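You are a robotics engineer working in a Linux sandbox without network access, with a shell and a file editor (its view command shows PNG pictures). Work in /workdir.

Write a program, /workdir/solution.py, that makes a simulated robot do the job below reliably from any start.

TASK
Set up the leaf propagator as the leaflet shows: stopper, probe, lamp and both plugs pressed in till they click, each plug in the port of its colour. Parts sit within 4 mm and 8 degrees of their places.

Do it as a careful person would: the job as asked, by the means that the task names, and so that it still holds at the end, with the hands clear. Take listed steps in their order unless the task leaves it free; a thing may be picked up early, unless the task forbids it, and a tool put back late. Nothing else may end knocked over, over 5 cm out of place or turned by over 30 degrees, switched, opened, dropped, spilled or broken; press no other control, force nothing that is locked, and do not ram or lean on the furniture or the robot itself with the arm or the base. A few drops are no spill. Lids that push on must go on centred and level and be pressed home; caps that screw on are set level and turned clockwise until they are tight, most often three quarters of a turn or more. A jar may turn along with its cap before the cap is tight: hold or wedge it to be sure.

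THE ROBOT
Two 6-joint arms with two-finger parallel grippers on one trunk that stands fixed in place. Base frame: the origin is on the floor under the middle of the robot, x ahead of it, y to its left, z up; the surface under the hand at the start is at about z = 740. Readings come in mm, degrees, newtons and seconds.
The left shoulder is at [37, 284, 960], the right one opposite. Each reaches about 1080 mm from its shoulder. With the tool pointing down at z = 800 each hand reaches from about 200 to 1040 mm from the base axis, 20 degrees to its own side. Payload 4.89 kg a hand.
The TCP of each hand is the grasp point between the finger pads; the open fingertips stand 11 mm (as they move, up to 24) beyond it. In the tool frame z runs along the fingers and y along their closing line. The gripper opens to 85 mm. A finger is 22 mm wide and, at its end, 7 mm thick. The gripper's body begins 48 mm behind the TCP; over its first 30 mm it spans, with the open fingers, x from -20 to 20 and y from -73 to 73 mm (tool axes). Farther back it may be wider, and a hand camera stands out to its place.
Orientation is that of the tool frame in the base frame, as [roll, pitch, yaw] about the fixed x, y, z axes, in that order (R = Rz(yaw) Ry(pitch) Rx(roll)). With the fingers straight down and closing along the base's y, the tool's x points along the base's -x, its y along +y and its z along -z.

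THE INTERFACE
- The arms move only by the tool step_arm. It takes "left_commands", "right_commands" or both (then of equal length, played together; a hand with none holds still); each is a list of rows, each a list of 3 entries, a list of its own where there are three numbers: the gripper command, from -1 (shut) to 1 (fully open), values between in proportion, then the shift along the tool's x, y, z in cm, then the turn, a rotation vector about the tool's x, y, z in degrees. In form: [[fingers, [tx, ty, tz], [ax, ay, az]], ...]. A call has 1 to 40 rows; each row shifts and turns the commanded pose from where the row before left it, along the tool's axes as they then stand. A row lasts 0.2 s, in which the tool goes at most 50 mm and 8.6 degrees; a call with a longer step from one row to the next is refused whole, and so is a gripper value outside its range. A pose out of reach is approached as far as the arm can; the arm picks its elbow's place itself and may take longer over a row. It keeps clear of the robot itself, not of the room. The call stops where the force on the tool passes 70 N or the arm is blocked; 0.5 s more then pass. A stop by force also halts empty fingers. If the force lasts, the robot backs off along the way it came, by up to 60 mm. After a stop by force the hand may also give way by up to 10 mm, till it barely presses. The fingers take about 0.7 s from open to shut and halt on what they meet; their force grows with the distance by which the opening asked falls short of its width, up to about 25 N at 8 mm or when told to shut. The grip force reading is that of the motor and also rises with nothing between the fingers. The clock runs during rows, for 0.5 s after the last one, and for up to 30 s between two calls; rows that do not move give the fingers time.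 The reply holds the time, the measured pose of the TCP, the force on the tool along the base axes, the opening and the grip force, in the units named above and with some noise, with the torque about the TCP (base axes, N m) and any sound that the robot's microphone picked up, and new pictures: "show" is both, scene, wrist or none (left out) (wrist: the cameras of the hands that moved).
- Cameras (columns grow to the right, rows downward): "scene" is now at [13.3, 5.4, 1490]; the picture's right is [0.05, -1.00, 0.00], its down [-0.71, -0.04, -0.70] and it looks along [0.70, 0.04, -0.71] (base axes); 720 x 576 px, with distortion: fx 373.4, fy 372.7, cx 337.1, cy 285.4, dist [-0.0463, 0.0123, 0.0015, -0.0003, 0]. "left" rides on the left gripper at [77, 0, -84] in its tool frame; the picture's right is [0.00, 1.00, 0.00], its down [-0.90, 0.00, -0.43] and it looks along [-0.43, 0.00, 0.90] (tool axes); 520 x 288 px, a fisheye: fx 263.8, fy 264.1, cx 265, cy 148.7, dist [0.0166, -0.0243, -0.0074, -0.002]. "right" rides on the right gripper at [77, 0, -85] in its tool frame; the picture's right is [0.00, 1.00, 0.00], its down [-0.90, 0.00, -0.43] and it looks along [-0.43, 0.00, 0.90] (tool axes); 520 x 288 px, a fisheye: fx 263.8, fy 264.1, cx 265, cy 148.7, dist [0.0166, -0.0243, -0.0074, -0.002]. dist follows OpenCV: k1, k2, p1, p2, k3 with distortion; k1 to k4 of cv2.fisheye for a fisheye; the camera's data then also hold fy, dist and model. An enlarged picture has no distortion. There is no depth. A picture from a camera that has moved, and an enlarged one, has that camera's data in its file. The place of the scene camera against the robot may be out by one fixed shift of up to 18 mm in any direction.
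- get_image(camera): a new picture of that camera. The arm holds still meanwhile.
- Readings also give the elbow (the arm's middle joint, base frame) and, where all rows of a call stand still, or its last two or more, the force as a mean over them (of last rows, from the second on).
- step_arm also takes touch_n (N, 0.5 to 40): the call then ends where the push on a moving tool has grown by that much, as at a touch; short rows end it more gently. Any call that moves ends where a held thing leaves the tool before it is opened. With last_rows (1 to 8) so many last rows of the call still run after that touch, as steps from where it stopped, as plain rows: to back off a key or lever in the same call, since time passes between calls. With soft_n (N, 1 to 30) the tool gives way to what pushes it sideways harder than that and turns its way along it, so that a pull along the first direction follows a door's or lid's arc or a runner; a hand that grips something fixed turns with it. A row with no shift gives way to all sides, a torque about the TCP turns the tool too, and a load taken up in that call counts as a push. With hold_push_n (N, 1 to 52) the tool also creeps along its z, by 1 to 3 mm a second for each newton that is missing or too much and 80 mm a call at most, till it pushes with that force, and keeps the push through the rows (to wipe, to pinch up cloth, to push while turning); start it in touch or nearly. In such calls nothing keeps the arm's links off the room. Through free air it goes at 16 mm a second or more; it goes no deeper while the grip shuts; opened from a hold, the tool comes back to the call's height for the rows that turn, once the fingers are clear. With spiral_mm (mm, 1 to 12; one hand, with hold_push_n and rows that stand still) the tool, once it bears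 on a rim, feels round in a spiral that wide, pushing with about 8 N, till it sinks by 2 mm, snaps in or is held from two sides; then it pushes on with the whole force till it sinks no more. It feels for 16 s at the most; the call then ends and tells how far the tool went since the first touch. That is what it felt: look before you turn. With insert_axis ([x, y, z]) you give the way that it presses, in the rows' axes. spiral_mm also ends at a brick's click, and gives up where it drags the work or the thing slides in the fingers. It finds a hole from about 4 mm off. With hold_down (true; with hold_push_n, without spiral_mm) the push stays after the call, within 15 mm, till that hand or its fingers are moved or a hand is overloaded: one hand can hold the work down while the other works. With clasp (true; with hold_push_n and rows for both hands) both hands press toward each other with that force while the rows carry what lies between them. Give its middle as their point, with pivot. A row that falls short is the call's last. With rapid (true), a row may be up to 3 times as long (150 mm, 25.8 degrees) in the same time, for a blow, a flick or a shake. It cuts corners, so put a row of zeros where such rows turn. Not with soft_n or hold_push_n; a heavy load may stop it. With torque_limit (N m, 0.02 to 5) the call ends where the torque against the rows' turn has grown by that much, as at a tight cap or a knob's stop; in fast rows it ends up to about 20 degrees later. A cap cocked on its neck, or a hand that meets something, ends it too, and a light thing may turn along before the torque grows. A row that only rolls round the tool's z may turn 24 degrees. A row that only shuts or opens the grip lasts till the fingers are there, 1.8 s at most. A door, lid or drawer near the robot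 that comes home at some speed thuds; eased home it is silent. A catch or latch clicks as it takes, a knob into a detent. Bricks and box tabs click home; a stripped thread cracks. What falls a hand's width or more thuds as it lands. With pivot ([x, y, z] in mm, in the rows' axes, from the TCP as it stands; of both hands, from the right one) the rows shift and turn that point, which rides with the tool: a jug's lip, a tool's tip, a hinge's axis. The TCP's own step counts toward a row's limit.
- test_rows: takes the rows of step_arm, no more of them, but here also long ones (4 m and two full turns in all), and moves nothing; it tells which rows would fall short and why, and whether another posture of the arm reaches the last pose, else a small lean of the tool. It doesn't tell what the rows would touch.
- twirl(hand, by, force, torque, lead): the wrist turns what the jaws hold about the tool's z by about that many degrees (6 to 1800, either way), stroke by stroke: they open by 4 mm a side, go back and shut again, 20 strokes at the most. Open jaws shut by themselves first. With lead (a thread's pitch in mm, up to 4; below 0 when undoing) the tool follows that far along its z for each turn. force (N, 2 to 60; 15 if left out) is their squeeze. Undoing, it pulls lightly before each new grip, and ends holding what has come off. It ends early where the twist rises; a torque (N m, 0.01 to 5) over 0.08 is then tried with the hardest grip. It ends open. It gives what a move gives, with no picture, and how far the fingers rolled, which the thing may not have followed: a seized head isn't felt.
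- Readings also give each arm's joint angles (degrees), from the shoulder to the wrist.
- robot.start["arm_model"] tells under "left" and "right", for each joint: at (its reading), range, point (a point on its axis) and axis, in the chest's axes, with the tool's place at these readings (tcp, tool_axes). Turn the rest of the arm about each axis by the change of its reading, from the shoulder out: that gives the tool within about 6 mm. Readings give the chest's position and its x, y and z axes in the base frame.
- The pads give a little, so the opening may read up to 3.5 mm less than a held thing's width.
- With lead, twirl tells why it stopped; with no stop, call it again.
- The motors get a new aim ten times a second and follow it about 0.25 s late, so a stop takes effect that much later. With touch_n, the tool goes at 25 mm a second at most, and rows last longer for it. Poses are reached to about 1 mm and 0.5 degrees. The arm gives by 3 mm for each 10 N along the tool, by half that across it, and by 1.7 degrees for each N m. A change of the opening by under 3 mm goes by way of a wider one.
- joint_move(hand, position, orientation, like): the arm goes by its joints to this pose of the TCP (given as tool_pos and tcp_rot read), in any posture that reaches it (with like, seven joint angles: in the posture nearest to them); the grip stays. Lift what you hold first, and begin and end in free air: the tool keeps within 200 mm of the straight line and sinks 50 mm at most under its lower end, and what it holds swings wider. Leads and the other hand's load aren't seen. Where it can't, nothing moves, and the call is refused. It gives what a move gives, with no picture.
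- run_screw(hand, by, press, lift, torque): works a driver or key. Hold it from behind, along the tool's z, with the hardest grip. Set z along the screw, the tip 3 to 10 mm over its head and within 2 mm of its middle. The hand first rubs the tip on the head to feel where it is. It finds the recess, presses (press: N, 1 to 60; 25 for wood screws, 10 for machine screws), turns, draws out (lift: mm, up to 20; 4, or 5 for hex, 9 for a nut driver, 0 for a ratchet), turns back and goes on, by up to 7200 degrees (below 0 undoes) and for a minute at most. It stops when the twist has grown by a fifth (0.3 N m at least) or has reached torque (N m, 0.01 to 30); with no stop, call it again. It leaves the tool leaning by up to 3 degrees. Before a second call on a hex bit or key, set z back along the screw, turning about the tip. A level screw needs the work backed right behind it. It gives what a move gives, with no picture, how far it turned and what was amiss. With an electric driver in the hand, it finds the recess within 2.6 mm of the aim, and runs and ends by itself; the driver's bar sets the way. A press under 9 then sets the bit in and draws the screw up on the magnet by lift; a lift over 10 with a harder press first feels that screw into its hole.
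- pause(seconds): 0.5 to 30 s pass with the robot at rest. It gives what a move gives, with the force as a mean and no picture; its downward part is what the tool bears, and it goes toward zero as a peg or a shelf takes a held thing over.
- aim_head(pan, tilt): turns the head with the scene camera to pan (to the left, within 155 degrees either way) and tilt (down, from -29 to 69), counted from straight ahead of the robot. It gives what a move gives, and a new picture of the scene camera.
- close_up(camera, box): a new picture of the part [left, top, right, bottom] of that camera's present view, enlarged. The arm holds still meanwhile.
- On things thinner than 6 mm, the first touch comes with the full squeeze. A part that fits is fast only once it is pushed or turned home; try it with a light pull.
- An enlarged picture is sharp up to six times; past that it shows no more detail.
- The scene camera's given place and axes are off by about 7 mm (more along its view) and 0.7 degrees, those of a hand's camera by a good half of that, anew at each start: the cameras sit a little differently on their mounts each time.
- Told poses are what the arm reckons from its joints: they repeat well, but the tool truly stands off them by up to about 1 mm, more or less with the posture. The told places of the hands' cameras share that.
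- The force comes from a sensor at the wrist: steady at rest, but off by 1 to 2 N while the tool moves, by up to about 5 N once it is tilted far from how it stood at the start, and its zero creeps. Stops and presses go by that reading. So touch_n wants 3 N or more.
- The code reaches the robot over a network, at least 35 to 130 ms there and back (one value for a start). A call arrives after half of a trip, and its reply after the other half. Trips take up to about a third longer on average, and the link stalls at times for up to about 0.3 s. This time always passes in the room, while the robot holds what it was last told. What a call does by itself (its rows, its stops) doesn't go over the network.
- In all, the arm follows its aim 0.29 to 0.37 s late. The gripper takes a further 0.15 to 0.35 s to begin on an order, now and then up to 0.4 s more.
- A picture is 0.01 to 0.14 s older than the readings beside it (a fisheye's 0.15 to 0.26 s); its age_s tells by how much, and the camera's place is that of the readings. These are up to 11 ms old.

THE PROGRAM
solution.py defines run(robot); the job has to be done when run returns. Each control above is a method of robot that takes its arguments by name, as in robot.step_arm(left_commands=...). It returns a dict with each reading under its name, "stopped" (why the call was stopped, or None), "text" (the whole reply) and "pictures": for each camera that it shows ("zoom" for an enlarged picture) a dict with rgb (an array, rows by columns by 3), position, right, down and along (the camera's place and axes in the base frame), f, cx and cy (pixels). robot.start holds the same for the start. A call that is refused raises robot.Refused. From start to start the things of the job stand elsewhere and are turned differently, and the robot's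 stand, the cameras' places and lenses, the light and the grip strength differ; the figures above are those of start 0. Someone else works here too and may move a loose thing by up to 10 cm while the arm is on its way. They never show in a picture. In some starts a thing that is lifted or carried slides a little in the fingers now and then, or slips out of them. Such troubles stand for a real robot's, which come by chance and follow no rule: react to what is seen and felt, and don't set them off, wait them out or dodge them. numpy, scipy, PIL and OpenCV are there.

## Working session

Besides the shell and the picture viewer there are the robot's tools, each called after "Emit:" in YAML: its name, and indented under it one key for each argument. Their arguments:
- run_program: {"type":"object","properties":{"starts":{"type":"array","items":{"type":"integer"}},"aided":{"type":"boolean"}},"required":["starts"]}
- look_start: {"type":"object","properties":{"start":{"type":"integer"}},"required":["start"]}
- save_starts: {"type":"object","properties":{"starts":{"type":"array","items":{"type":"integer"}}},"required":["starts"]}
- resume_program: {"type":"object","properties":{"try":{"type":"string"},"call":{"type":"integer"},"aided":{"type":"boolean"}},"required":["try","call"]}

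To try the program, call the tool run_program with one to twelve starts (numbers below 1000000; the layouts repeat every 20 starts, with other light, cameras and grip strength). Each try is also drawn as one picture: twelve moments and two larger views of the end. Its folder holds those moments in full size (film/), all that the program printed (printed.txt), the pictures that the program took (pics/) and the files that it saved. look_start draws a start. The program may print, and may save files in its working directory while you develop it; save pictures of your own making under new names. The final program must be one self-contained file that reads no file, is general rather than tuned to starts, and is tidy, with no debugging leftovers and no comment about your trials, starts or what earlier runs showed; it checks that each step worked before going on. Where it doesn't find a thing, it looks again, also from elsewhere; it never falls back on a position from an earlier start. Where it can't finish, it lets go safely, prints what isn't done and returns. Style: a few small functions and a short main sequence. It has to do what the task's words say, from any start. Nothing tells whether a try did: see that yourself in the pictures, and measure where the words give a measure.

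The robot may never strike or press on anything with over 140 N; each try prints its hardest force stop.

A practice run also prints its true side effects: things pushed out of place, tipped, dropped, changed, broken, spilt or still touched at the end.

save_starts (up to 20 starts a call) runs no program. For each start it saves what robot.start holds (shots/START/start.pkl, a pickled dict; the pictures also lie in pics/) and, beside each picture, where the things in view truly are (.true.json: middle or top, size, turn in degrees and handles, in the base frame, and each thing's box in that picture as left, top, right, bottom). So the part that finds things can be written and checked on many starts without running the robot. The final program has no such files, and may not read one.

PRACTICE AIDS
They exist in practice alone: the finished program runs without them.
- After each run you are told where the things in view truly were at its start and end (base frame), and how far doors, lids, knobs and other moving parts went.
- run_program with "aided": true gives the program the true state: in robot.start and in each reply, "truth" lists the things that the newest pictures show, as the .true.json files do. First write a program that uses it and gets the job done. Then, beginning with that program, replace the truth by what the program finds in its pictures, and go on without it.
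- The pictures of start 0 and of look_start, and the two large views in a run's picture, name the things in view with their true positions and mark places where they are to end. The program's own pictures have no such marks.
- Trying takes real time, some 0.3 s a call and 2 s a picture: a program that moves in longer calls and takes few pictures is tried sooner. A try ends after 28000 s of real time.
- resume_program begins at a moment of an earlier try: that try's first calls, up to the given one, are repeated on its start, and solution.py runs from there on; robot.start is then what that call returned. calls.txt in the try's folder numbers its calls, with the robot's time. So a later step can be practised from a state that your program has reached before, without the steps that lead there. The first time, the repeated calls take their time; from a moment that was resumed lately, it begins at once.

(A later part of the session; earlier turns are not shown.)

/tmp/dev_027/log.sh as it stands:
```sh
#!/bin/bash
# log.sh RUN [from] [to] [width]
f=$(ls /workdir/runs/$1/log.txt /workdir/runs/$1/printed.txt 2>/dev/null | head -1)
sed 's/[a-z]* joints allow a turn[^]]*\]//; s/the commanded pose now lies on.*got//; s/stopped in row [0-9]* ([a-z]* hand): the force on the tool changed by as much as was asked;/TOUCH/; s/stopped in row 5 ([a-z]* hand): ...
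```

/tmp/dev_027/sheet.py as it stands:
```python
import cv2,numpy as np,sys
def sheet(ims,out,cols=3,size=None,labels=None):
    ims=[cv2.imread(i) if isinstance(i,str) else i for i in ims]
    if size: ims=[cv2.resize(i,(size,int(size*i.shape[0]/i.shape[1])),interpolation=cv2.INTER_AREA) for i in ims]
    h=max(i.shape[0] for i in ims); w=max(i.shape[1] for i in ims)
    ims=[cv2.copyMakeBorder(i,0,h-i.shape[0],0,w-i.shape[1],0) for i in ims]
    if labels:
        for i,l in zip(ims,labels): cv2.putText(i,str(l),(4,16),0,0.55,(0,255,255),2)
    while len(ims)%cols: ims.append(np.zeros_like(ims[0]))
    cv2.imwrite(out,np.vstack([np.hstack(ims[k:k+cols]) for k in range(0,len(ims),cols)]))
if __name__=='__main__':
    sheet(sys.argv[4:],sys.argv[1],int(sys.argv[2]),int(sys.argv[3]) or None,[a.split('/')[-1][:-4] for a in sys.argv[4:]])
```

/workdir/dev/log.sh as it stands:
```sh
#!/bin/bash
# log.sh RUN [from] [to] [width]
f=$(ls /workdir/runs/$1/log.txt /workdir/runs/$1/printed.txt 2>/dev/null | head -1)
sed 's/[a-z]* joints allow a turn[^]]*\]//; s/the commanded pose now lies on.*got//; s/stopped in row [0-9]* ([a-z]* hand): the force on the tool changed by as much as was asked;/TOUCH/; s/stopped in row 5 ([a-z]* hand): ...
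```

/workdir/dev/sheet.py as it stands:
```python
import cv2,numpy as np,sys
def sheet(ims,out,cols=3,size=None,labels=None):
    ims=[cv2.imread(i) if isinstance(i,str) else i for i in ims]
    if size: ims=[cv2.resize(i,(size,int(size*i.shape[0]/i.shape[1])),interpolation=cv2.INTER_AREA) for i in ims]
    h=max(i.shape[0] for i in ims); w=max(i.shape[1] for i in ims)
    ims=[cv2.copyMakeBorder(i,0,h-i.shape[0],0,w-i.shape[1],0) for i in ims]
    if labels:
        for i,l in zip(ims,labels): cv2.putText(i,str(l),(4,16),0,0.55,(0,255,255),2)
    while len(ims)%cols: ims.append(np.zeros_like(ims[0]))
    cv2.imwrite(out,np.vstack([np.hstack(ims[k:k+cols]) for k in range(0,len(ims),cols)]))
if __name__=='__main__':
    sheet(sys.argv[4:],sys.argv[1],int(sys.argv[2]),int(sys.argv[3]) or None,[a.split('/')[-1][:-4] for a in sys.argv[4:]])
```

```bash
cd /workdir/dev; cat b_see.py; cat debug.py; cat build.sh; cat resume.sh; cat lib.py
```

```text
# ---------------------------------------------------------------- pictures

def ramp(value, low, high):
    return np.clip((value - low) / (high - low), 0, 1)


class View:
    """An enlarged picture of a ball in the room, the pose of its camera and the boxes that block its sight."""

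    def __init__(self, picture, camera, centre, radius, covers=(), cast=None):
        self.rgb = picture["rgb"].astype(np.float32)
        self.f, self.middle = picture["f"], np.array([picture["cx"], picture["cy"]])
        self.pose, self.centre, self.radius, self.covers = camera, np.asarray(centre, float), radius, list(covers)
        r, g, b = np.log(cv2.GaussianBlur(self.rgb, (0, 0), 0.7) + 10).transpose(2, 0, 1)
        self.warm, self.green, self.light = r - b, g - (r + b) / 2, (r + g + b) / 3
        plain = (np.abs(self.warm) < 0.4) & (self.green < 0.3)
        self.table = plain & (self.green >= np.percentile(self.green[plain], 80)) if plain.any() else ~plain
        self.cast = cast or (np.clip(np.median(self.warm[self.table]), -0.2, 0.2), np.clip(np.median(self.green[self.table]), 0.04, 0.2))

    def behind(self, boxes):
        """The same view with more boxes in its way."""
        view = copy(self)
        view.colours, view.covers = self.colours, self.covers + boxes
        return view

    def ignoring(self, boxes):
        """The same view without what lies in line with the boxes."""
        eye = self.pose[:3, 3]
        return self.behind([(pose(eye + (middle[:3, 3] - eye) / 10, middle[:3, :3]), half / 10) for middle, half in boxes])

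    def on_level(self, uv, z):
        """Where the rays of pixels meet the height z."""
        rays = np.c_[(np.atleast_2d(uv) - self.middle) / self.f, np.ones(len(np.atleast_2d(uv)))] @ self.pose[:3, :3].T
        return self.pose[:3, 3] + rays * (z - self.pose[2, 3]) / np.minimum(rays[:, 2:], -1e-3)

    def pixels(self, T, points):
        """The pixels of points whose frame has the pose T in the camera's frame."""
        q = apply(T, points)
        return q[..., :2] / np.maximum(q[..., 2:], 1) * self.f + self.middle

    def project(self, points):
        return self.pixels(inv(self.pose), points)

    def inside(self, uv, border=2):
        return ((uv > border) & (uv < np.array(self.rgb.shape[1::-1]) - 1 - border)).all(-1)

    @cached_property
    def colours(self):
        """How much each pixel has of each colour, judged against the green of the table."""
        warm, green, light = self.warm - self.cast[0], self.green - self.cast[1], self.light - np.median(self.light[self.table])
        cool = ramp(np.abs(warm), 0.45, 0.3)
        grey = ramp(green, -0.05, -0.1) * cool
        return {"grey": grey, "white": grey * ramp(light, 0.1, 0.4), "black": grey * ramp(light, 0.3, 0.0),
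                "table": ramp(green, -0.1, -0.05) * ramp(green, 0.25, 0.12) * cool,
                "pot": ramp(green, 0.06, 0.2) * cool,
                "print": ramp(cv2.blur(np.abs(light - cv2.GaussianBlur(light, (0, 0), 2)), (15, 15)), 0.008, 0.02) * grey,
                "dark": -light / 0.7, "bright": light / 0.5 + 0.2,
                "wood": ramp(warm, 0.3, 0.45) * ramp(green, 0.12, 0.02) * ramp(green, -0.35, -0.25),
                "yellow": ramp(warm, 0.4, 0.6) * ramp(green + light / 10, -0.05, 0.03),
                "red": ramp(warm, 0.2, 0.4) * ramp(green, -0.22, -0.35), "blue": ramp(warm, -0.25, -0.55)}


def sample(image, uv):
    return cv2.remap(image, uv.astype(np.float32), None, cv2.INTER_LINEAR)


def search(view, marks, z, period, count=1):
    """The best scores and level poses for a pattern of coloured patches (colour, x, y, w, h, weight)."""
    centre, span = view.on_level(view.project(view.centre), z)[0], view.radius
    reach = max(np.hypot(abs(x) + w / 2, abs(y) + h / 2) for _, x, y, w, h, _ in marks)
    step = max(reach / 50, span / 200, 0.8)
    n, pad = int(span * 1.2 / step), int(reach / step) + 1
    axis = np.arange(-n - pad, n + pad + 1) * step
    plane = np.stack([*np.meshgrid(axis, axis), np.zeros((len(axis),) * 2)], -1).astype(np.float32)
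    outside = np.hypot(*np.meshgrid(axis[pad:-pad], axis[pad:-pad])) > span * 1.2
    found = []
    for yaw in np.arange(*period, np.clip(np.degrees(2.5 * step / reach), 3, 10)):
        T = shift(*centre[:2], z) @ turn("z", yaw)
        uv = view.pixels(inv(view.pose) @ T, plane)
        layers = {c: sample(view.colours[c], uv).clip(0, 1) for c in {mark[0] for mark in marks}}
        score = np.where(outside, -99.0, 0.0)
        for colour, x, y, w, h, weight in marks:
            mean = cv2.blur(layers[colour], (int(w / step) // 2 * 2 + 1, int(h / step) // 2 * 2 + 1))
            i, j = pad + round(y / step), pad + round(x / step)
            mean = mean[i:i + 2 * n + 1, j:j + 2 * n + 1]
            score += abs(weight) * np.log(0.02 + (mean if weight > 0 else 1 - mean))
        for _ in range(count):
            i, j = np.unravel_index(score.argmax(), score.shape)
            found.append((score[i, j], T @ shift((j - n) * step, (i - n) * step)))
            cv2.circle(score, (int(j), int(i)), pad, -99.0, -1)
    best, full = [], sum(abs(mark[5]) for mark in marks)
    for score, T in ranked(found):
        if len(best) < count and all(gap(T, other) > reach * 0.8 for _, other in best):
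            best.append((np.exp(score / full), T))
    return best


def blobs(mask, thickness, most):
    """The middles of the largest patches of a mask that are thick enough and have no more than the given area."""
    kernel = cv2.getStructuringElement(cv2.MORPH_ELLIPSE, (int(thickness / 2) * 2 + 1,) * 2)
    _, _, stats, middles = cv2.connectedComponentsWithStats(cv2.morphologyEx(mask.astype(np.uint8), cv2.MORPH_OPEN, kernel))
    areas = stats[1:, cv2.CC_STAT_AREA]
    return [middles[k + 1] for k in np.argsort(-areas) if most / 20 < areas[k] < most][:3]


def hunt(view, part, floor, known):
    """Poses in which the part, resting on the floor in any attitude, covers a patch of its colour that no known shape explains."""
    scale = view.f / apply(inv(view.pose), view.centre)[2]
    gains = {colour: 2 * view.colours[colour] - 1 for colour, _, _ in part.coat}
    for points, colour in known:
        if colour in gains and apply(inv(view.pose), points)[:, 2].min() > 20:
            rim = cv2.convexHull(view.project(points).astype(np.int32))
            cv2.polylines(cv2.fillConvexPoly(gains[colour], rim, 0.0), [rim], True, 0.0, int(4 * scale) + 1)
    colour, coated, normals = part.coat[0]
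    middle, eye = coated.mean(0), view.pose[:3, 3]
    feet, area = part.feet, np.linalg.norm(normals, axis=1).sum() / 4

    def judge(turns, places):
        R = turns.as_matrix()
        points = (feet - middle) @ R.transpose(0, 2, 1) + places[:, None]
        heights = floor(points)
        in_hole = (R[:, 2, 2, None] > 0.95) & (feet[:, 2] < 0) & (heights > TABLE + 20)
        places[:, 2] += np.where(in_hole, -np.inf, heights - points[..., 2]).max(1)
        score = 0
        for colour, points, normals in part.coat:
            rays = (points - middle) @ R.transpose(0, 2, 1) + (places - eye)[:, None]
            facing = np.maximum(-np.einsum("ijk,ijk->ij", normals @ R.transpose(0, 2, 1), rays), 0) / (rays ** 2).sum(2) ** 1.5
            score += (facing * sample(gains[colour], view.project(rays + eye))).sum(1) * (view.f / scale) ** 2 / area
        return score

    found = []
    for pixel in blobs(gains[colour] > 0, 6 * scale, 5 * area * scale ** 2):
        spots = np.vstack([view.on_level(pixel, TABLE + z) for z in range(2, 190, 3)])
        spots = spots[(np.abs(spots[:, 2] - floor(spots) - part.size * 0.7) < part.size * 0.7) & ~hidden(eye, spots, view.covers)]
        if not len(spots):
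            continue
        places, kinds = RANDOM.choice(spots, 1200), np.arange(1200) % len(part.rests)
        turns = Rotation.from_rotvec(RANDOM.uniform(0, 2 * np.pi, (1200, 1)) * UP) * Rotation.from_matrix(np.array(part.rests)[kinds, :3, :3])
        best = np.lexsort((-judge(turns, places), kinds)).reshape(len(part.rests), -1).T.ravel()[:40]
        turns, places = turns[best], places[best]
        ups = np.repeat(turns.as_matrix()[:, 2], 10, 0)
        for spread in np.geomspace(1, 0.1, 16):
            steps = RANDOM.normal(0, spread, (40, 10, 6)) * (RANDOM.random((40, 10, 6)) < 0.5) * (np.arange(10) > 0)[:, None]
            parents = np.repeat(np.arange(40), 10)
            turns = Rotation.from_rotvec(steps.reshape(-1, 6)[:, 3:] * 0.25) * turns[parents]
            places = places[parents] + steps.reshape(-1, 6)[:, :3] * (2 + part.size / 10)
            scores = judge(turns, places) + 3 * ((turns.as_matrix()[:, 2] * ups).sum(1) - 1)
            best = scores.reshape(40, 10).argmax(1) + np.arange(40) * 10
            turns, places, scores = turns[best], places[best], scores[best]
        distinct = []
        for k in np.argsort(-scores):
            T = pose(places[k], turns[k].as_matrix()) @ pose(-middle)
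            if scores[k] > 0.1 and all(angle(T[:3, 2], other[:3, 2]) > 10 or gap(T, other) > part.size / 2 for other in distinct):
                distinct.append(T)
        found += distinct[:7]
    return found


def outline(view, T, shapes):
    """Points on the visible outlines of convex shapes, their outward normals in the picture and their colours."""
    hulls = []
    for points, _ in shapes:
        order = cv2.convexHull(view.pixels(T, points).astype(np.float32), returnPoints=False)[:, 0]
        hulls.append((points[order], view.pixels(T, points[order]), is_solid(points)))
    points, normals, colours = [], [], []
    for (rim, uv, thick), (_, colour) in zip(hulls, shapes):
        sides, spans = np.roll(uv, -1, 0) - uv, np.roll(rim, -1, 0) - rim
        ends = np.r_[0, np.cumsum(np.linalg.norm(sides, axis=1))]
        count = int(np.clip(ends[-1] / 6, 16, 100))
        k, part = np.divmod(np.interp((np.arange(count) + 0.5) / count * ends[-1], ends, np.arange(len(ends))), 1)
        k = k.astype(int)
        at = rim[k] + spans[k] * part[:, None]
        pixels = view.pixels(T, at)
        keep = view.inside(pixels) & ~hidden(view.pose[:3, 3], apply(view.pose @ T, at), view.covers) & (thick or inv(T)[2, 3] > rim[0, 2])
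        for _, other, other_thick in hulls:
            if thick and other_thick and other is not uv:
                edge = unit(np.roll(other, -1, 0) - other)[:, ::-1] * [1, -1]
                keep &= ((pixels[:, None] - other) * edge).sum(2).max(1) > 1
        points.append(at[keep])
        normals.append((unit(sides)[:, ::-1] * [1, -1])[k[keep]])
        colours += [colour] * keep.sum()
    return np.vstack(points), np.vstack(normals), np.array(colours)


def edges(view, T, shapes, reach):
    """Outline points, their normals, the edge pixel that matches each, whether there is one, and pixels per mm."""
    points, normals, colours = outline(view, T, shapes)
    if not len(points):
        return points, normals, normals, np.zeros(0, bool), 1.0
    uv, scale = view.pixels(T, points), view.f / apply(T, points)[:, 2].mean()
    reach, lag = max(reach * scale, 2.0), int(max(5, 1.5 * scale))
    steps = np.arange(-reach - (lag + 1) / 2, reach + (lag + 1.1) / 2, 0.5)
    lines = uv[:, None] + steps[:, None] * normals[:, None]
    across = normals[:, None, ::-1] * [1, -1]
    profile = sum(sample(view.rgb, lines + k * across) for k in (-1, 0, 1)) / 3
    slope = 2 * np.linalg.norm(gaussian_filter1d(profile, 1.5, axis=1, order=1), axis=2)
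    gate = np.ones_like(slope)
    for colour in set(colours) - {"any"}:
        share = sample(view.colours[colour.lstrip("-")], lines[colours == colour])
        drop = np.roll(share, lag, 1) - np.roll(share, -lag, 1)
        gate[colours == colour] = ramp(-drop if colour[0] == "-" else drop, 0.1, 0.4)
    peak = (slope >= np.roll(slope, 1, 1)) & (slope > np.roll(slope, -1, 1)) & (np.abs(steps) <= reach)
    worth = peak * gate * np.sqrt(slope) * (slope > 3) * np.exp(-0.7 * (steps / reach) ** 2) * view.inside(lines, 1)
    rows, k = np.arange(len(uv)), np.clip(worth.argmax(1), 1, len(steps) - 2)
    before, top, after = slope[rows, k - 1], slope[rows, k], slope[rows, k + 1]
    offset = steps[k] + 0.25 * np.clip((after - before) / np.maximum(2 * top - before - after, 1e-6), -1, 1)
    return points, normals, uv + offset[:, None] * normals, worth[rows, k] > 0.5, scale


def align(sights, sigma, reach):
    """Fits unknowns x, with spreads sigma, so that outlines lie on edges.

    A sight is (view, shapes, place), where place(x) is the pose of the shapes in the camera's frame.
    Returns x and, for each sight, the share of its outline that then lies on an edge.
    """
    sigma, x = np.r_[sigma, 0.3], np.zeros(len(sigma) + 1)  # the last unknown is how much all outlines swell
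    for width in np.geomspace(reach, 0.6, 3 + int(np.log2(reach + 1))):
        matches = [edges(view, place(x[:-1]), shapes, width) for view, shapes, place in sights]

        def misses(x):
            return [((view.pixels(place(x[:-1]), points) - uv) * normals).sum(1) + x[-1] * scale
                    for (view, _, place), (points, normals, uv, _, scale) in zip(sights, matches)]

        base = np.concatenate(misses(x))
        slopes = np.array([np.concatenate(misses(x + 0.01 * e)) - base for e in np.eye(len(x))]).T / 0.01
        loose = np.concatenate([np.full(len(ok), max(width * scale / 3, 0.5)) for *_, ok, scale in matches])
        trust = np.concatenate([ok * min(1, 25 / (len(ok) + 1)) / (0.3 + 0.15 * scale) ** 2 for *_, ok, scale in matches])
        step = np.zeros(len(x))
        for _ in range(8):
            weight = trust / (1 + ((base + slopes @ step) / loose) ** 2) ** 2
            step = -np.linalg.solve(slopes.T * weight @ slopes + np.diag(sigma ** -2), slopes.T * weight @ base + x / sigma ** 2)
        x = x + step
    x[-1] = np.clip(x[-1], -0.3, 0.3)
    return x[:-1], [(ok & (np.abs(miss) < 0.8 + 0.2 * scale)).sum() / max(len(ok), 20)
                    for miss, (*_, ok, scale) in zip(misses(x), matches)]


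def fit(views, shapes, T, sigma, reach, pivot=np.eye(4)):
    """The pose near T at which the shapes fit the views, and how well they fit. Sigma holds for the pivot, a pose in T's frame."""
    back = inv(pivot)
    x, shares = align([(view, shapes, lambda x, near=inv(view.pose) @ T @ pivot: near @ nudge(x) @ back) for view in views], sigma, reach)
    return T @ pivot @ nudge(x) @ back, np.mean(shares)




# ================= dev only
import time as _t, pickle as _p, sys as _s, traceback as _tb
np.set_printoptions(precision=1,suppress=True,linewidth=200)
_N={'grid':'cell grid','cell':'leaf cutting cell','dome':'clear dome','lamp':'grow lamp','stopper':'vent stopper','probe':'blue probe','base':'propagator base'}
_S=dict(n=0,t0=_t.time(),k=0,bench=None,truth=[],view=None)
_print=print; _LOG=open('log.txt','w')
def _log(*a): _print(f"[{_S['n']} {_t.time()-_S['t0']:.0f}s]",*a,flush=True,file=_LOG)
def print(*a): _log(*a); _print(_S['n'],' '.join(map(str,a))[:70])
_call=Link.call
def call(self,name,**k):
    r=_call(self,name,**k); _S['n']+=1
    if name=='close_up' and r.get('truth'): _S['truth']=r['truth']['things'] if isinstance(r['truth'],dict) else r['truth']
    if name=='step_arm':
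        side='left' if 'left_commands' in k else 'right'; opt={a:(np.round(b,2) if a=='insert_axis' else b) for a,b in k.items() if 'commands' not in a}
        extra=[l for l in r['text'].split('\n') if 'joints allow' not in l and not l.startswith(('left_','right_','time_s','chest','head pan','truth'))]
        if True:
            _log(side,len(k[side+'_commands']),opt or '',np.array(r[side+'_tool_pos']),'F',np.array(r[side+'_contact_force']),'w',r[side+'_grip_width'],'|',' '.join(extra)[:330])
    return r
Link.call=call
def _pic(tag,view,items):
    im=view.rgb[:,:,::-1].astype(np.uint8).copy()
    for T,shapes,v in items:
        C=inv(view.pose)@T
        for u,w in view.pixels(C,outline(v,C,shapes)[0]): cv2.circle(im,(int(u*16),int(w*16)),14,(255,0,255),-1,cv2.LINE_AA,4)
    cv2.putText(im,f"{_S['n']} {tag}",(4,16),0,.55,(0,255,255),2); cv2.imwrite(f"d{_S['n']:03d}.jpg",im)
def _dump(view,**k):
    _p.dump(dict(rgb=view.rgb.astype(np.uint8),f=view.f,cx=view.middle[0],cy=view.middle[1],pose=view.pose,centre=view.centre,radius=view.radius,covers=view.covers,truth=_S['truth'],
      poses=[t.pose for t in _S['bench'].things],arms=[(a.pose,a.mount,a.width,a.held,a.load and _S['bench'].things.index(a.load)) for a in _S['bench'].arms],**k),open(f"v{_S['n']:03d}.pkl",'wb'))
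def _err(part,T):
    ts=[t for t in _S['truth'] if t['name']==_N.get(part.name,part.name)]
    if not ts or T is None: return ''
    m=apply(T@inv(part.pose),part.middle); t=min(ts,key=lambda t:np.linalg.norm(m-t['centre']))
    return f"true {t['centre']} yaw {t.get('yaw')} tilt {t.get('tilt')} err {m-t['centre']}"
def _show(T): return f"{T[:3,3]} yaw {heading(T[:,0]):.1f} tilt {angle(T[:3,2],UP):.1f}"
_rec=Bench.recognise
def recognise(self,part,view,*a,**k):
    _dump(view,part=self.things.index(part)); ok=_rec(self,part,view,*a,**k); v=view.behind(self.boxes(part))
    share=align([(v,part.shapes,lambda x:inv(v.pose)@part.pose)],[1],.6)[1][0] if part.pose is not None else 0
    _log('see',part.name,ok,f'{share:.2f}',_show(part.pose),_err(part,part.pose)); _pic(f'{part.name} {ok} {share:.2f}',view,[(part.pose,part.shapes,v)]); return ok
Bench.recognise=recognise
_look=Arm.look
def look(self,*a): _S['view']=_look(self,*a); return _S['view']
Arm.look=look
def _share(v,shapes,T): return align([(v,shapes,lambda x:inv(v.pose)@T)],[1],.6)[1][0]
_aim=take_aim
def take_aim(bench,arm,holder,target):
    h,P=arm.held,holder.pose; part=arm.load
    try: _aim(bench,arm,holder,target)
    finally:
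        v=_S['view']; _dump(v,part=bench.things.index(part),held0=h,holder=bench.things.index(holder),holder0=P); d=arm.held@inv(h); T=arm.pose@arm.held
        w=v.behind(bench.boxes(holder)+placed(T,part.boxes))
        _log('aim',part.name,f'{_share(v,part.shapes,T):.2f}','held moved',arm.held[:3,3]-h[:3,3],Rotation.from_matrix(d[:3,:3]).as_rotvec(degrees=True),f'holder {_share(w,holder.shapes,holder.pose):.2f} moved',holder.pose[:3,3]-P[:3,3],_err(part,T))
        _pic('aim '+part.name,v,[(T,part.shapes,v),(holder.pose,holder.shapes,w)])
_conf=confirm
def confirm(bench,arm,part):
    P=part.pose
    try: _conf(bench,arm,part)
    finally:
        v=_S['view']; Q=part.pose; part.pose=P; _dump(v,part=bench.things.index(part)); part.pose=Q; w=v.behind(bench.boxes(part))
        _log('confirm',part.name,f'{_share(w,part.shapes,Q):.2f}','moved',Q[:3,3]-P[:3,3],f'tilt {angle(Q[:3,2],UP):.0f}',_err(part,Q)); _pic('confirm '+part.name,v,[(Q,part.shapes,w)])
_haul=haul
def haul(bench,arm,part):
    def go(*goals,**k):
        for g in goals:
            r=Arm.go(arm,g,**k); im=bench.link.zoom('scene',np.array([470,230]),np.array([200,160]))['rgb']; cv2.imwrite(f"d{_S['n']:03d}.jpg",im[:,:,::-1])
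            _log('haul',g[:3,3],r,[t['centre'] for t in _S['truth'] if t['name']=='blue probe'])
            if r: return r
    arm.go=go
    try: _haul(bench,arm,part)
    finally: del arm.go
_plan=plan
def plan(bench,part,goals):
    r=_plan(bench,part,goals)
    if r: g=part.pose@inv(r.held); e=r.goal@inv(r.held); _log('plan',part.name,r.arm.side,f'roll {r.arm.roll(g):.0f}>{r.arm.roll(e):.0f} lean {lean(g):.0f}>{lean(e):.0f} open {r.opening}',_show(r.goal))
    else: _log('plan',part.name,None)
    return r
_cal=Bench.calibrate
def calibrate(self,arm,rolls): ok=_cal(self,arm,rolls); _log(ok,'calibrated',arm.side,(inv(MOUNT)@arm.mount)[:3,3],_show(self.base.pose),_err(self.base,self.base.pose)); return ok
Bench.calibrate=calibrate
_init=Bench.__init__
def __init__(self,robot): _init(self,robot); _S['bench']=self
Bench.__init__=__init__
_inst=install
def install(bench,part,holder,seat):
    st=bench.link.robot.start
    _p.dump(dict(n=_S['n'],poses=[t.pose for t in bench.things],mounts=[a.mount for a in bench.arms],corr=bench.link.correction,done=[k for k,t in enumerate(bench.things) if t.fast],clicked=[k for k,t in enumerate(bench.things) if t.fast and t.clicks],
      start={k:({c:{a:(np.shape(b) if a=='rgb' else b) for a,b in p.items()} for c,p in v.items()} if k=='pictures' else v) for k,v in st.items() if k!='truth'},state={k:v for k,v in bench.link.state.items() if k not in('truth','pictures')}),open(f"s{_S['n']:03d}_{part.name.replace(' ','')}.pkl",'wb'))
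    _log('=== install',part.name); return _inst(bench,part,holder,seat)
_run=run
def run(robot):
    _S.update(n=0,t0=_t.time())
    try: _run(robot)
    except Exception: _tb.print_exc(file=_s.stdout)
    _log('end')
#!/bin/bash
cd /workdir/dev
if [ "$1" = final ]; then cat [a-z]_*.py > ../solution.py; else cat [a-z]_*.py debug.py $1 > ../solution.py; fi
python -m py_compile ../solution.py && wc -l ../solution.py
#!/bin/bash
# resume.sh RUN N : builds a solution that goes on from the state dump at call N of that run
cd /workdir/dev
f=$(ls ../runs/$1*/s$(printf %03d $2)_*.pkl | head -1)
python - $f <<'P' > /tmp/hook.py
import sys,base64
print("import base64 as _b\n_R=_p.loads(_b.b64decode(%r))"%base64.b64encode(open(sys.argv[1],'rb').read()))
print('''
def _restore(self):
    for t,T in zip(self.things,_R['poses']): t.pose=T
    for a,m in zip(self.arms,_R['mounts']): a.mount=m
    self.link.correction=_R['corr']; self.link.latched=len(_R['clicked']); _S['n']=_R['n']; _S['skip']=[self.things[k] for k in _R['done']]
    for k in _R['done']: self.things[k].fast=True
Bench.survey=_restore
get_ready=lambda bench:bench.survey()
_inst2=install
def install(bench,part,holder,seat):
    if part in _S['skip']: _S['skip'].remove(part)
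    else: _inst2(bench,part,holder,seat)
_run2=run
def run(robot):
    st=_R['start']; st['pictures']={c:{**p,'rgb':np.zeros(p['rgb'],'u1')} for c,p in st['pictures'].items()}
    robot.start={**st,**_R['state'],'pictures':st['pictures']}; _run2(robot)
''')
P
cat /tmp/hook.py $3 > /tmp/hook2.py; ./build.sh /tmp/hook2.py; echo $f
import os,sys,pickle,glob,json
for _f in sorted(glob.glob('/workdir/dev/[a-z]_*.py')): exec(compile(open(_f).read(),_f,'exec'))
from sheet import sheet
from scipy.optimize import least_squares
import pics
np.set_printoptions(precision=2,suppress=True,linewidth=200)
def draw(view,T,shapes,im=None,col=(255,0,255),k=1):
    if im is None: im=cv2.resize(view.rgb[:,:,::-1].astype(np.uint8),None,fx=k,fy=k,interpolation=cv2.INTER_CUBIC)
    C=inv(view.pose)@T
    for u,v in (view.pixels(C,outline(view,C,shapes)[0])+.5)*k-.5: cv2.circle(im,(int(u*16),int(v*16)),14,col,-1,cv2.LINE_AA,4)
    return im
def six(T): return np.r_[T[:3,3],Rotation.from_matrix(T[:3,:3]).as_rotvec(degrees=True)]
MOUNT0=shift(77,0,-84.5)@turn('y',-25.5)@turn('z',90)
def measure(make,p0,prior={},reaches=(4,3,2,1.2,.8),out='/tmp/a.png',cols=3,show=None):
    """make(q) -> list of (view, pose in camera, shapes)"""
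    names=list(p0); p=np.array([p0[k] for k in names],float); pi=p.copy(); w=np.array([1/prior.get(k,10) for k in names])
    Q=lambda p:type('Q',(),dict(zip(names,p)))
    def sd(v,C,c,uv):
        px=v.pixels(C,c); h=px[cv2.convexHull(px.astype('f4'),returnPoints=False)[:,0]]; e=unit(np.roll(h,-1,0)-h)[:,::-1]*[1,-1]
        return ((uv[:,None]-h)*e).sum(2).max(1)
    for reach in reaches:
        ms=[]
        for v,C,shapes in make(Q(p)):
            pts,n,uv,ok,sc=edges(v,C,shapes,reach); px=v.pixels(C,pts)
            own=np.argmin([abs(sd(v,C,c,px)) for c,_ in shapes],0) if len(px) else np.zeros(0)
            ms.append([uv[ok&(own==k)] for k in range(len(shapes))])
        f=lambda p:np.concatenate([sd(v,C,c,uv) for (v,C,shapes),m in zip(make(Q(p)),ms) for (c,_),uv in zip(shapes,m)]+[(p-pi)*w])
        r=least_squares(f,p,loss='cauchy',f_scale=max(reach/2,.6),max_nfev=15); p=r.x
    print({k:round(float(a),2) for k,a in zip(names,p)},'med',round(np.median(abs(r.fun)),2))
    ims=[draw(v,v.pose@C,shapes) for v,C,shapes in make(Q(p))]
    sheet([ims[i] for i in show] if show else ims,out,cols)
    return Q(p)
def padshapes(w=85.2):
    return [(np.array([[a*(10.75-i),s*(w/2+b),z] for a in(-1,1) for b in(0,7) for i,z in((2.8,10.2),(0,7.4),(0,-27))]),'any') for s in(-1,1)]
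def calib(ds,t):
    vs=[View(d,covers=placed(d['tool'],gripper(85)[:-1])) for d in ds]; ps=[View(d) for d in ds]
    for v,d in zip(vs,ds): v.told=v.pose=d['tool']@MOUNT0
    B0=shift(t[0],t[1],740)@turn('z',-90)
    M=MOUNT0; B=B0
    for reach,pp in((12,[]),(2.5,ps)):
        x,sh=align([(v,BASE_SHAPES,lambda x,d=d:inv(d['tool']@M@nudge(x[:6]))@B@nudge(x[6:])) for v,d in zip(vs,ds)]+[(p,padshapes(),lambda x:inv(M@nudge(x[:6]))) for p in pp],[5,5,5,.6,.6,.6,5,5,.3,.02,.02,1],reach)
        M=M@nudge(x[:6]); B=B@nudge(x[6:])
    return M,six(inv(B0)@B),sh
def hand_view(d,M):
    v=View(d,covers=placed(d['tool'],gripper(d.get('width') or 85)[:-1])); v.pose=d['tool']@M; return v
class Rob:
    def __init__(s,k=0): s.start=pickle.load(open(f'/workdir/shots/{k}/start.pkl','rb'))
def load(run,n):
    f=(glob.glob(f"/workdir/runs/{run}/v{n:03d}.pkl")+glob.glob(f"/workdir/runs/{run}*/v{n:03d}.pkl"))[0]; d=pickle.load(open(f,'rb'))
    v=View(d,d['pose'],d['centre'],d['radius'],d['covers']); b=Bench(Rob())
    for t,T in zip(b.things,d['poses']): t.pose=T
    for a,(T,m,w,h,k) in zip(b.arms,d['arms']):
        a.mount,a.held,a.load=m,h,(b.things[k] if k else None)
        b.link.state={**b.link.state,a.side+'_tool_pos':T[:3,3],a.side+'_tcp_rot':Rotation.from_matrix(T[:3,:3]).as_euler('xyz',degrees=True),a.side+'_grip_width':w}
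    return v,b,b.things[d['part']],d
def show(T): return f"{T[:3,3]} yaw {heading(T[:,0]):.1f} tilt {angle(T[:3,2],UP):.1f}"
```

```bash
cd /workdir/dev; ls ../runs | tail -20; r=$(ls ../runs | grep start156); grep -n "lamp" ../runs/$r/log.txt | head -30; ./log.sh $r 252 275 220
```

```text
025_start123
025_start124
025_start126
025_start127
026_start121
027_start128
027_start131
027_start132
027_start133
027_start135
027_start143
028_start15
028_start2
029_start143
030_start156
030_start157
030_start158
030_start159
030_start160
030_start164
15:[31 202s] see lamp True 0.99 [ 840.1 -267.3  771.8] yaw -95.1 tilt 2.1 
210:[253 1287s] === install lamp
212:[256 1297s] see lamp True 0.94 [ 840.1 -267.2  771.8] yaw -95.3 tilt 2.1 
213:[256 1298s] plan lamp right roll 6>20 lean 47>45 open 42 [826.1  21.  770.1] yaw -89.9 tilt 0.0
216:[260 1336s] confirm lamp 0.83 moved [ 0.  -0.3 -0.2] tilt 2 
222:[266 1350s] see lamp True 0.96 [ 840.1 -267.6  771.7] yaw -95.5 tilt 2.3 
223:[266 1351s] plan lamp left roll -25>-17 lean 47>45 open 42 [826.1  21.  770.1] yaw -89.9 tilt 0.0
227:[271 1399s] confirm lamp 0.77 moved [1.3 0.7 0.6] tilt 2 
233:[277 1437s] see lamp True 0.94 [ 841.  -266.9  773.1] yaw -95.1 tilt 3.1 
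234:[277 1438s] plan lamp right roll 7>20 lean 47>45 open 42 [826.1  21.  770.1] yaw -89.9 tilt 0.0
237:[280 1465s] see lamp True 0.92 [ 840.6 -266.9  773.1] yaw -95.1 tilt 3.1 
238:[280 1465s] plan lamp right roll 7>20 lean 47>45 open 42 [826.1  21.  770.1] yaw -89.9 tilt 0.0
241:[283 1493s] see lamp True 0.93 [ 840.9 -266.9  773.2] yaw -95.1 tilt 3.1 
242:[283 1494s] plan lamp right roll 7>20 lean 47>45 open 42 [826.1  21.  770.1] yaw -89.9 tilt 0.0
245:[286 1522s] see lamp True 0.93 [ 840.7 -266.9  773.2] yaw -95.1 tilt 3.1 
246:[286 1522s] plan lamp right roll 7>20 lean 47>45 open 42 [826.1  21.  770.1] yaw -89.9 tilt 0.0
249:[289 1551s] see lamp True 0.92 [ 840.7 -266.9  773.3] yaw -95.1 tilt 3.1 
250:[289 1551s] plan lamp right roll 7>20 lean 47>45 open 42 [826.1  21.  770.1] yaw -89.9 tilt 0.0
253:[292 1576s] see lamp True 0.93 [ 840.8 -267.   773.3] yaw -95.1 tilt 3.1 
254:[292 1577s] plan lamp right roll 7>20 lean 47>45 open 42 [826.1  21.  770.1] yaw -89.9 tilt 0.0
257:[295 1599s] see lamp True 0.92 [ 840.8 -266.9  773.3] yaw -95.1 tilt 3.2 
258:[295 1599s] plan lamp right roll 7>20 lean 47>45 open 42 [826.1  21.  770.1] yaw -89.9 tilt 0.0
261:[298 1621s] see lamp True 0.92 [ 840.7 -266.9  773.3] yaw -95.1 tilt 3.1 
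262:[298 1621s] plan lamp right roll 7>20 lean 47>45 open 42 [826.1  21.  770.1] yaw -89.9 tilt 0.0
265:[301 1644s] see lamp True 0.93 [ 840.9 -266.9  773.3] yaw -95.1 tilt 3.2 
266:[301 1645s] plan lamp right roll 7>20 lean 47>45 open 42 [826.1  21.  770.1] yaw -89.9 tilt 0.0
269:[304 1668s] see lamp True 0.91 [ 840.7 -266.9  773.3] yaw -95.1 tilt 3.1 
270:[304 1668s] plan lamp right roll 7>20 lean 47>45 open 42 [826.1  21.  770.1] yaw -89.9 tilt 0.0
273:[307 1696s] see lamp True 0.94 [ 840.7 -266.9  773.2] yaw -95.1 tilt 3.2 
274:[307 1696s] plan lamp right roll 7>20 lean 47>45 open 42 [826.1  21.  770.1] yaw -89.9 tilt 0.0
[253 1287s] === install lamp
[256 1297s] see lamp True 0.94 [ 840.1 -267.2 771.8] yaw -95.3 tilt 2.1 
[256 1298s] plan lamp right roll 6>20 lean 47>45 open 42 [826.1 21. 770.1] yaw -89.9 tilt 0.0
[260 1336s] confirm lamp 0.83 moved [ 0. -0.3 -0.2] tilt 2 
[262 1342s] right 5 {'touch_n': 6} [ 798.6 -263.1 900.5] F [0.5 0.5 2.5] w 43.7 | TOUCH 
[264 1346s] Trying again: the right hand fell short: TOUCH 
[266 1350s] see lamp True 0.96 [ 840.1 -267.6 771.7] yaw -95.5 tilt 2.3 
[266 1351s] plan lamp left roll -25>-17 lean 47>45 open 42 [826.1 21. 770.1] yaw -89.9 tilt 0.0
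[271 1399s] confirm lamp 0.77 moved [1.3 0.7 0.6] tilt 2 
[273 1412s] left 6 {'touch_n': 6} [ 792.2 -267.2 912.4] F [-4.2 -0.5 3.6] w 47.5 | TOUCH 
[275 1434s] Trying again: the left hand fell short: TOUCH 
```

```bash
cd /workdir/dev; r=$(ls ../runs | grep start159); ./log.sh $r 205 290 200
```

```text
[205 1104s] aim stopper 0.65 held moved [ 0. -0. 0.] [ 0. -0. -0.] holder 0.86 moved [-0.3 0.9 0. ] 
[207 1117s] right 11 {'touch_n': 4} [635.7 62. 861.4] F [0.4 0.7 0.3] w 18.8 | heard: snap TOUCH 
[209 1124s] === install probe
[212 1137s] see probe True 0.93 [ 763.2 -492.2 748. ] yaw -6.4 tilt 89.3 
[212 1138s] plan probe None
[212 1139s] plan probe right roll 87>83 lean 20>20 open 62 [ 450.4 -415.2 748. ] yaw 0.0 tilt 90.0
[216 1150s] confirm probe 0.94 moved [-0.1 0.1 0. ] tilt 90 
[220 1158s] confirm probe 0.68 moved [0. 0.2 0.3] tilt 86 
[227 1206s] right 21 {'touch_n': 4} [ 448. -415.5 764.6] F [ 1.4 1.2 -0.6] w 54.0 | TOUCH 
[232 1219s] see probe True 0.96 [ 451.7 -416.2 747.9] yaw -0.2 tilt 89.2 
[232 1220s] plan probe left roll 119>-57 lean 24>65 open 24 [636.2 -18.8 833. ] yaw -150.0 tilt 0.0
[237 1241s] confirm probe 0.69 moved [-0.2 -0. -0. ] tilt 90 
[237 1241s] Trying again: the probe has its lead in the fingers' way
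[241 1262s] see probe True 0.94 [ 451.5 -416. 747.9] yaw 0.1 tilt 89.6 
[241 1264s] plan probe right roll 83>83 lean 20>20 open 62 [ 450.4 -415.2 748. ] yaw 0.0 tilt 90.0
[245 1273s] confirm probe 0.96 moved [-0.2 -0.3 0.1] tilt 90 
[249 1279s] confirm probe 0.98 moved [-0. 0.4 0.5] tilt 90 
[255 1318s] right 20 {'touch_n': 4} [ 447.7 -415.4 763.6] F [ 1.4 0.4 -0.7] w 54.0 | TOUCH 
[260 1330s] see probe True 0.94 [ 450.9 -415.8 747.9] yaw -0.6 tilt 89.5 
[260 1331s] plan probe left roll 120>-24 lean 20>70 open 24 [636.2 -18.8 833. ] yaw -170.0 tilt 0.0
[265 1352s] confirm probe 0.69 moved [-0.1 -0.3 -0.3] tilt 90 
[269 1367s] confirm probe 0.61 moved [-0.1 -0. -0. ] tilt 90 
[274 1426s] aim probe 0.68 held moved [-0.1 -0.1 -0.3] [ 0. 0.1 -0.4] holder 0.60 moved [-0.6 -0.7 0. ] 
[276 1455s] left 18 {'touch_n': 4} [614.2 -23.1 872.5] F [ 2. -3.2 -1.9] w 15.6 | TOUCH 
[277 1476s] left 15 {'touch_n': 15} [613.9 -22.8 864.2] F [ 2.4 -2.8 8.9] w 15.6 | heard: snap
[279 1501s] === install lamp
[280 1533s] left 17 [ 558.6 360.3 1189.4] F [-0.1 -0.8 0.5] w 24.8 | heard: thud
[283 1544s] see lamp True 0.83 [ 700.9 -174. 773.3] yaw -82.0 tilt 2.0 
[283 1544s] plan lamp right roll 2>24 lean 2>0 open 42 [725.6 20.2 770.1] yaw -90.0 tilt 0.0
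[287 1558s] confirm lamp 0.90 moved [ 0.7 -0.2 -0.3] tilt 2 
```

```bash
cd /workdir/dev; export OMP_NUM_THREADS=1; r=../runs/030_start159; python sheet.py /tmp/a.png 3 520 $r/d212.jpg $r/d220.jpg $r/d232.jpg $r/d237.jpg $r/d260.jpg $r/d265.jpg $r/d269.jpg $r/d274.jpg $r/d241.jpg; ls $r/film | head -20; cat log.sh; sed -n '/^\[276/,/^\[281/p' $r/log.txt | cut -c1-200
```

```text
00_0s.png
01_61s.png
02_120s.png
03_167s.png
04_241s.png
05_374s.png
06_522s.png
07_791s.png
08_886s.png
09_1027s.png
10_1224s.png
11_1378s.png
#!/bin/bash
# log.sh RUN [from] [to] [width]
f=$(ls /workdir/runs/$1/log.txt /workdir/runs/$1/printed.txt 2>/dev/null | head -1)
sed 's/[a-z]* joints allow a turn[^]]*\]//; s/the commanded pose now lies on.*got//; s/stopped in row [0-9]* ([a-z]* hand): the force on the tool changed by as much as was asked;/TOUCH/; s/stopped in row 5 ([a-z]* hand)://; s/; the commanded pose is now the measured one//; s/the [a-z]* tool went since the first touch/went/; s/.insert_axis.: array([^)]*)//; s/  */ /g' $f | sed -E 's#(hardest press of base, trunk or arm so far: [0-9]+ N )?stops so far: [0-9]+(, the hardest at [0-9]+ N)?##' | awk -v a=${2:-0} -v b=${3:-99999} '{ if (match($0,/^\[[0-9]+/)) n=substr($0,2,RLENGTH-1)+0; if (n>=a && n<=b) print }' | grep -Ev '^\[[0-9]+ [0-9]+s\] (left|right) [0-9]+ (\{.touch_n.: 6\} )?\[.*\| *$' | cut -c1-${4:-230}
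[276 1455s] left 18 {'touch_n': 4} [614.2 -23.1 872.5] F [ 2.  -3.2 -1.9] w 15.6 | stopped in row 13 (left hand): the force on the tool changed by as much as was asked; the commanded pose now lies on 
[277 1476s] left 15 {'touch_n': 15} [613.9 -22.8 864.2] F [ 2.4 -2.8  8.9] w 15.6 | heard: snap
[278 1486s] left 1  [614.  -22.9 864. ] F [ 2.9 -3.  -0.7] w 24.4 | 
[279 1501s] left 8  [558.1 -32.8 880.8] F [ 3.  -3.5 -1.1] w 24.4 | 
[279 1501s] === install lamp
[280 1533s] left 17  [ 558.6  360.3 1189.4] F [-0.1 -0.8  0.5] w 24.8 | heard: thud
[281 1539s] right 13  [ 618.5 -162.7 1020.2] F [ 1.  -0.1  0.3] w 62.8 | 
```

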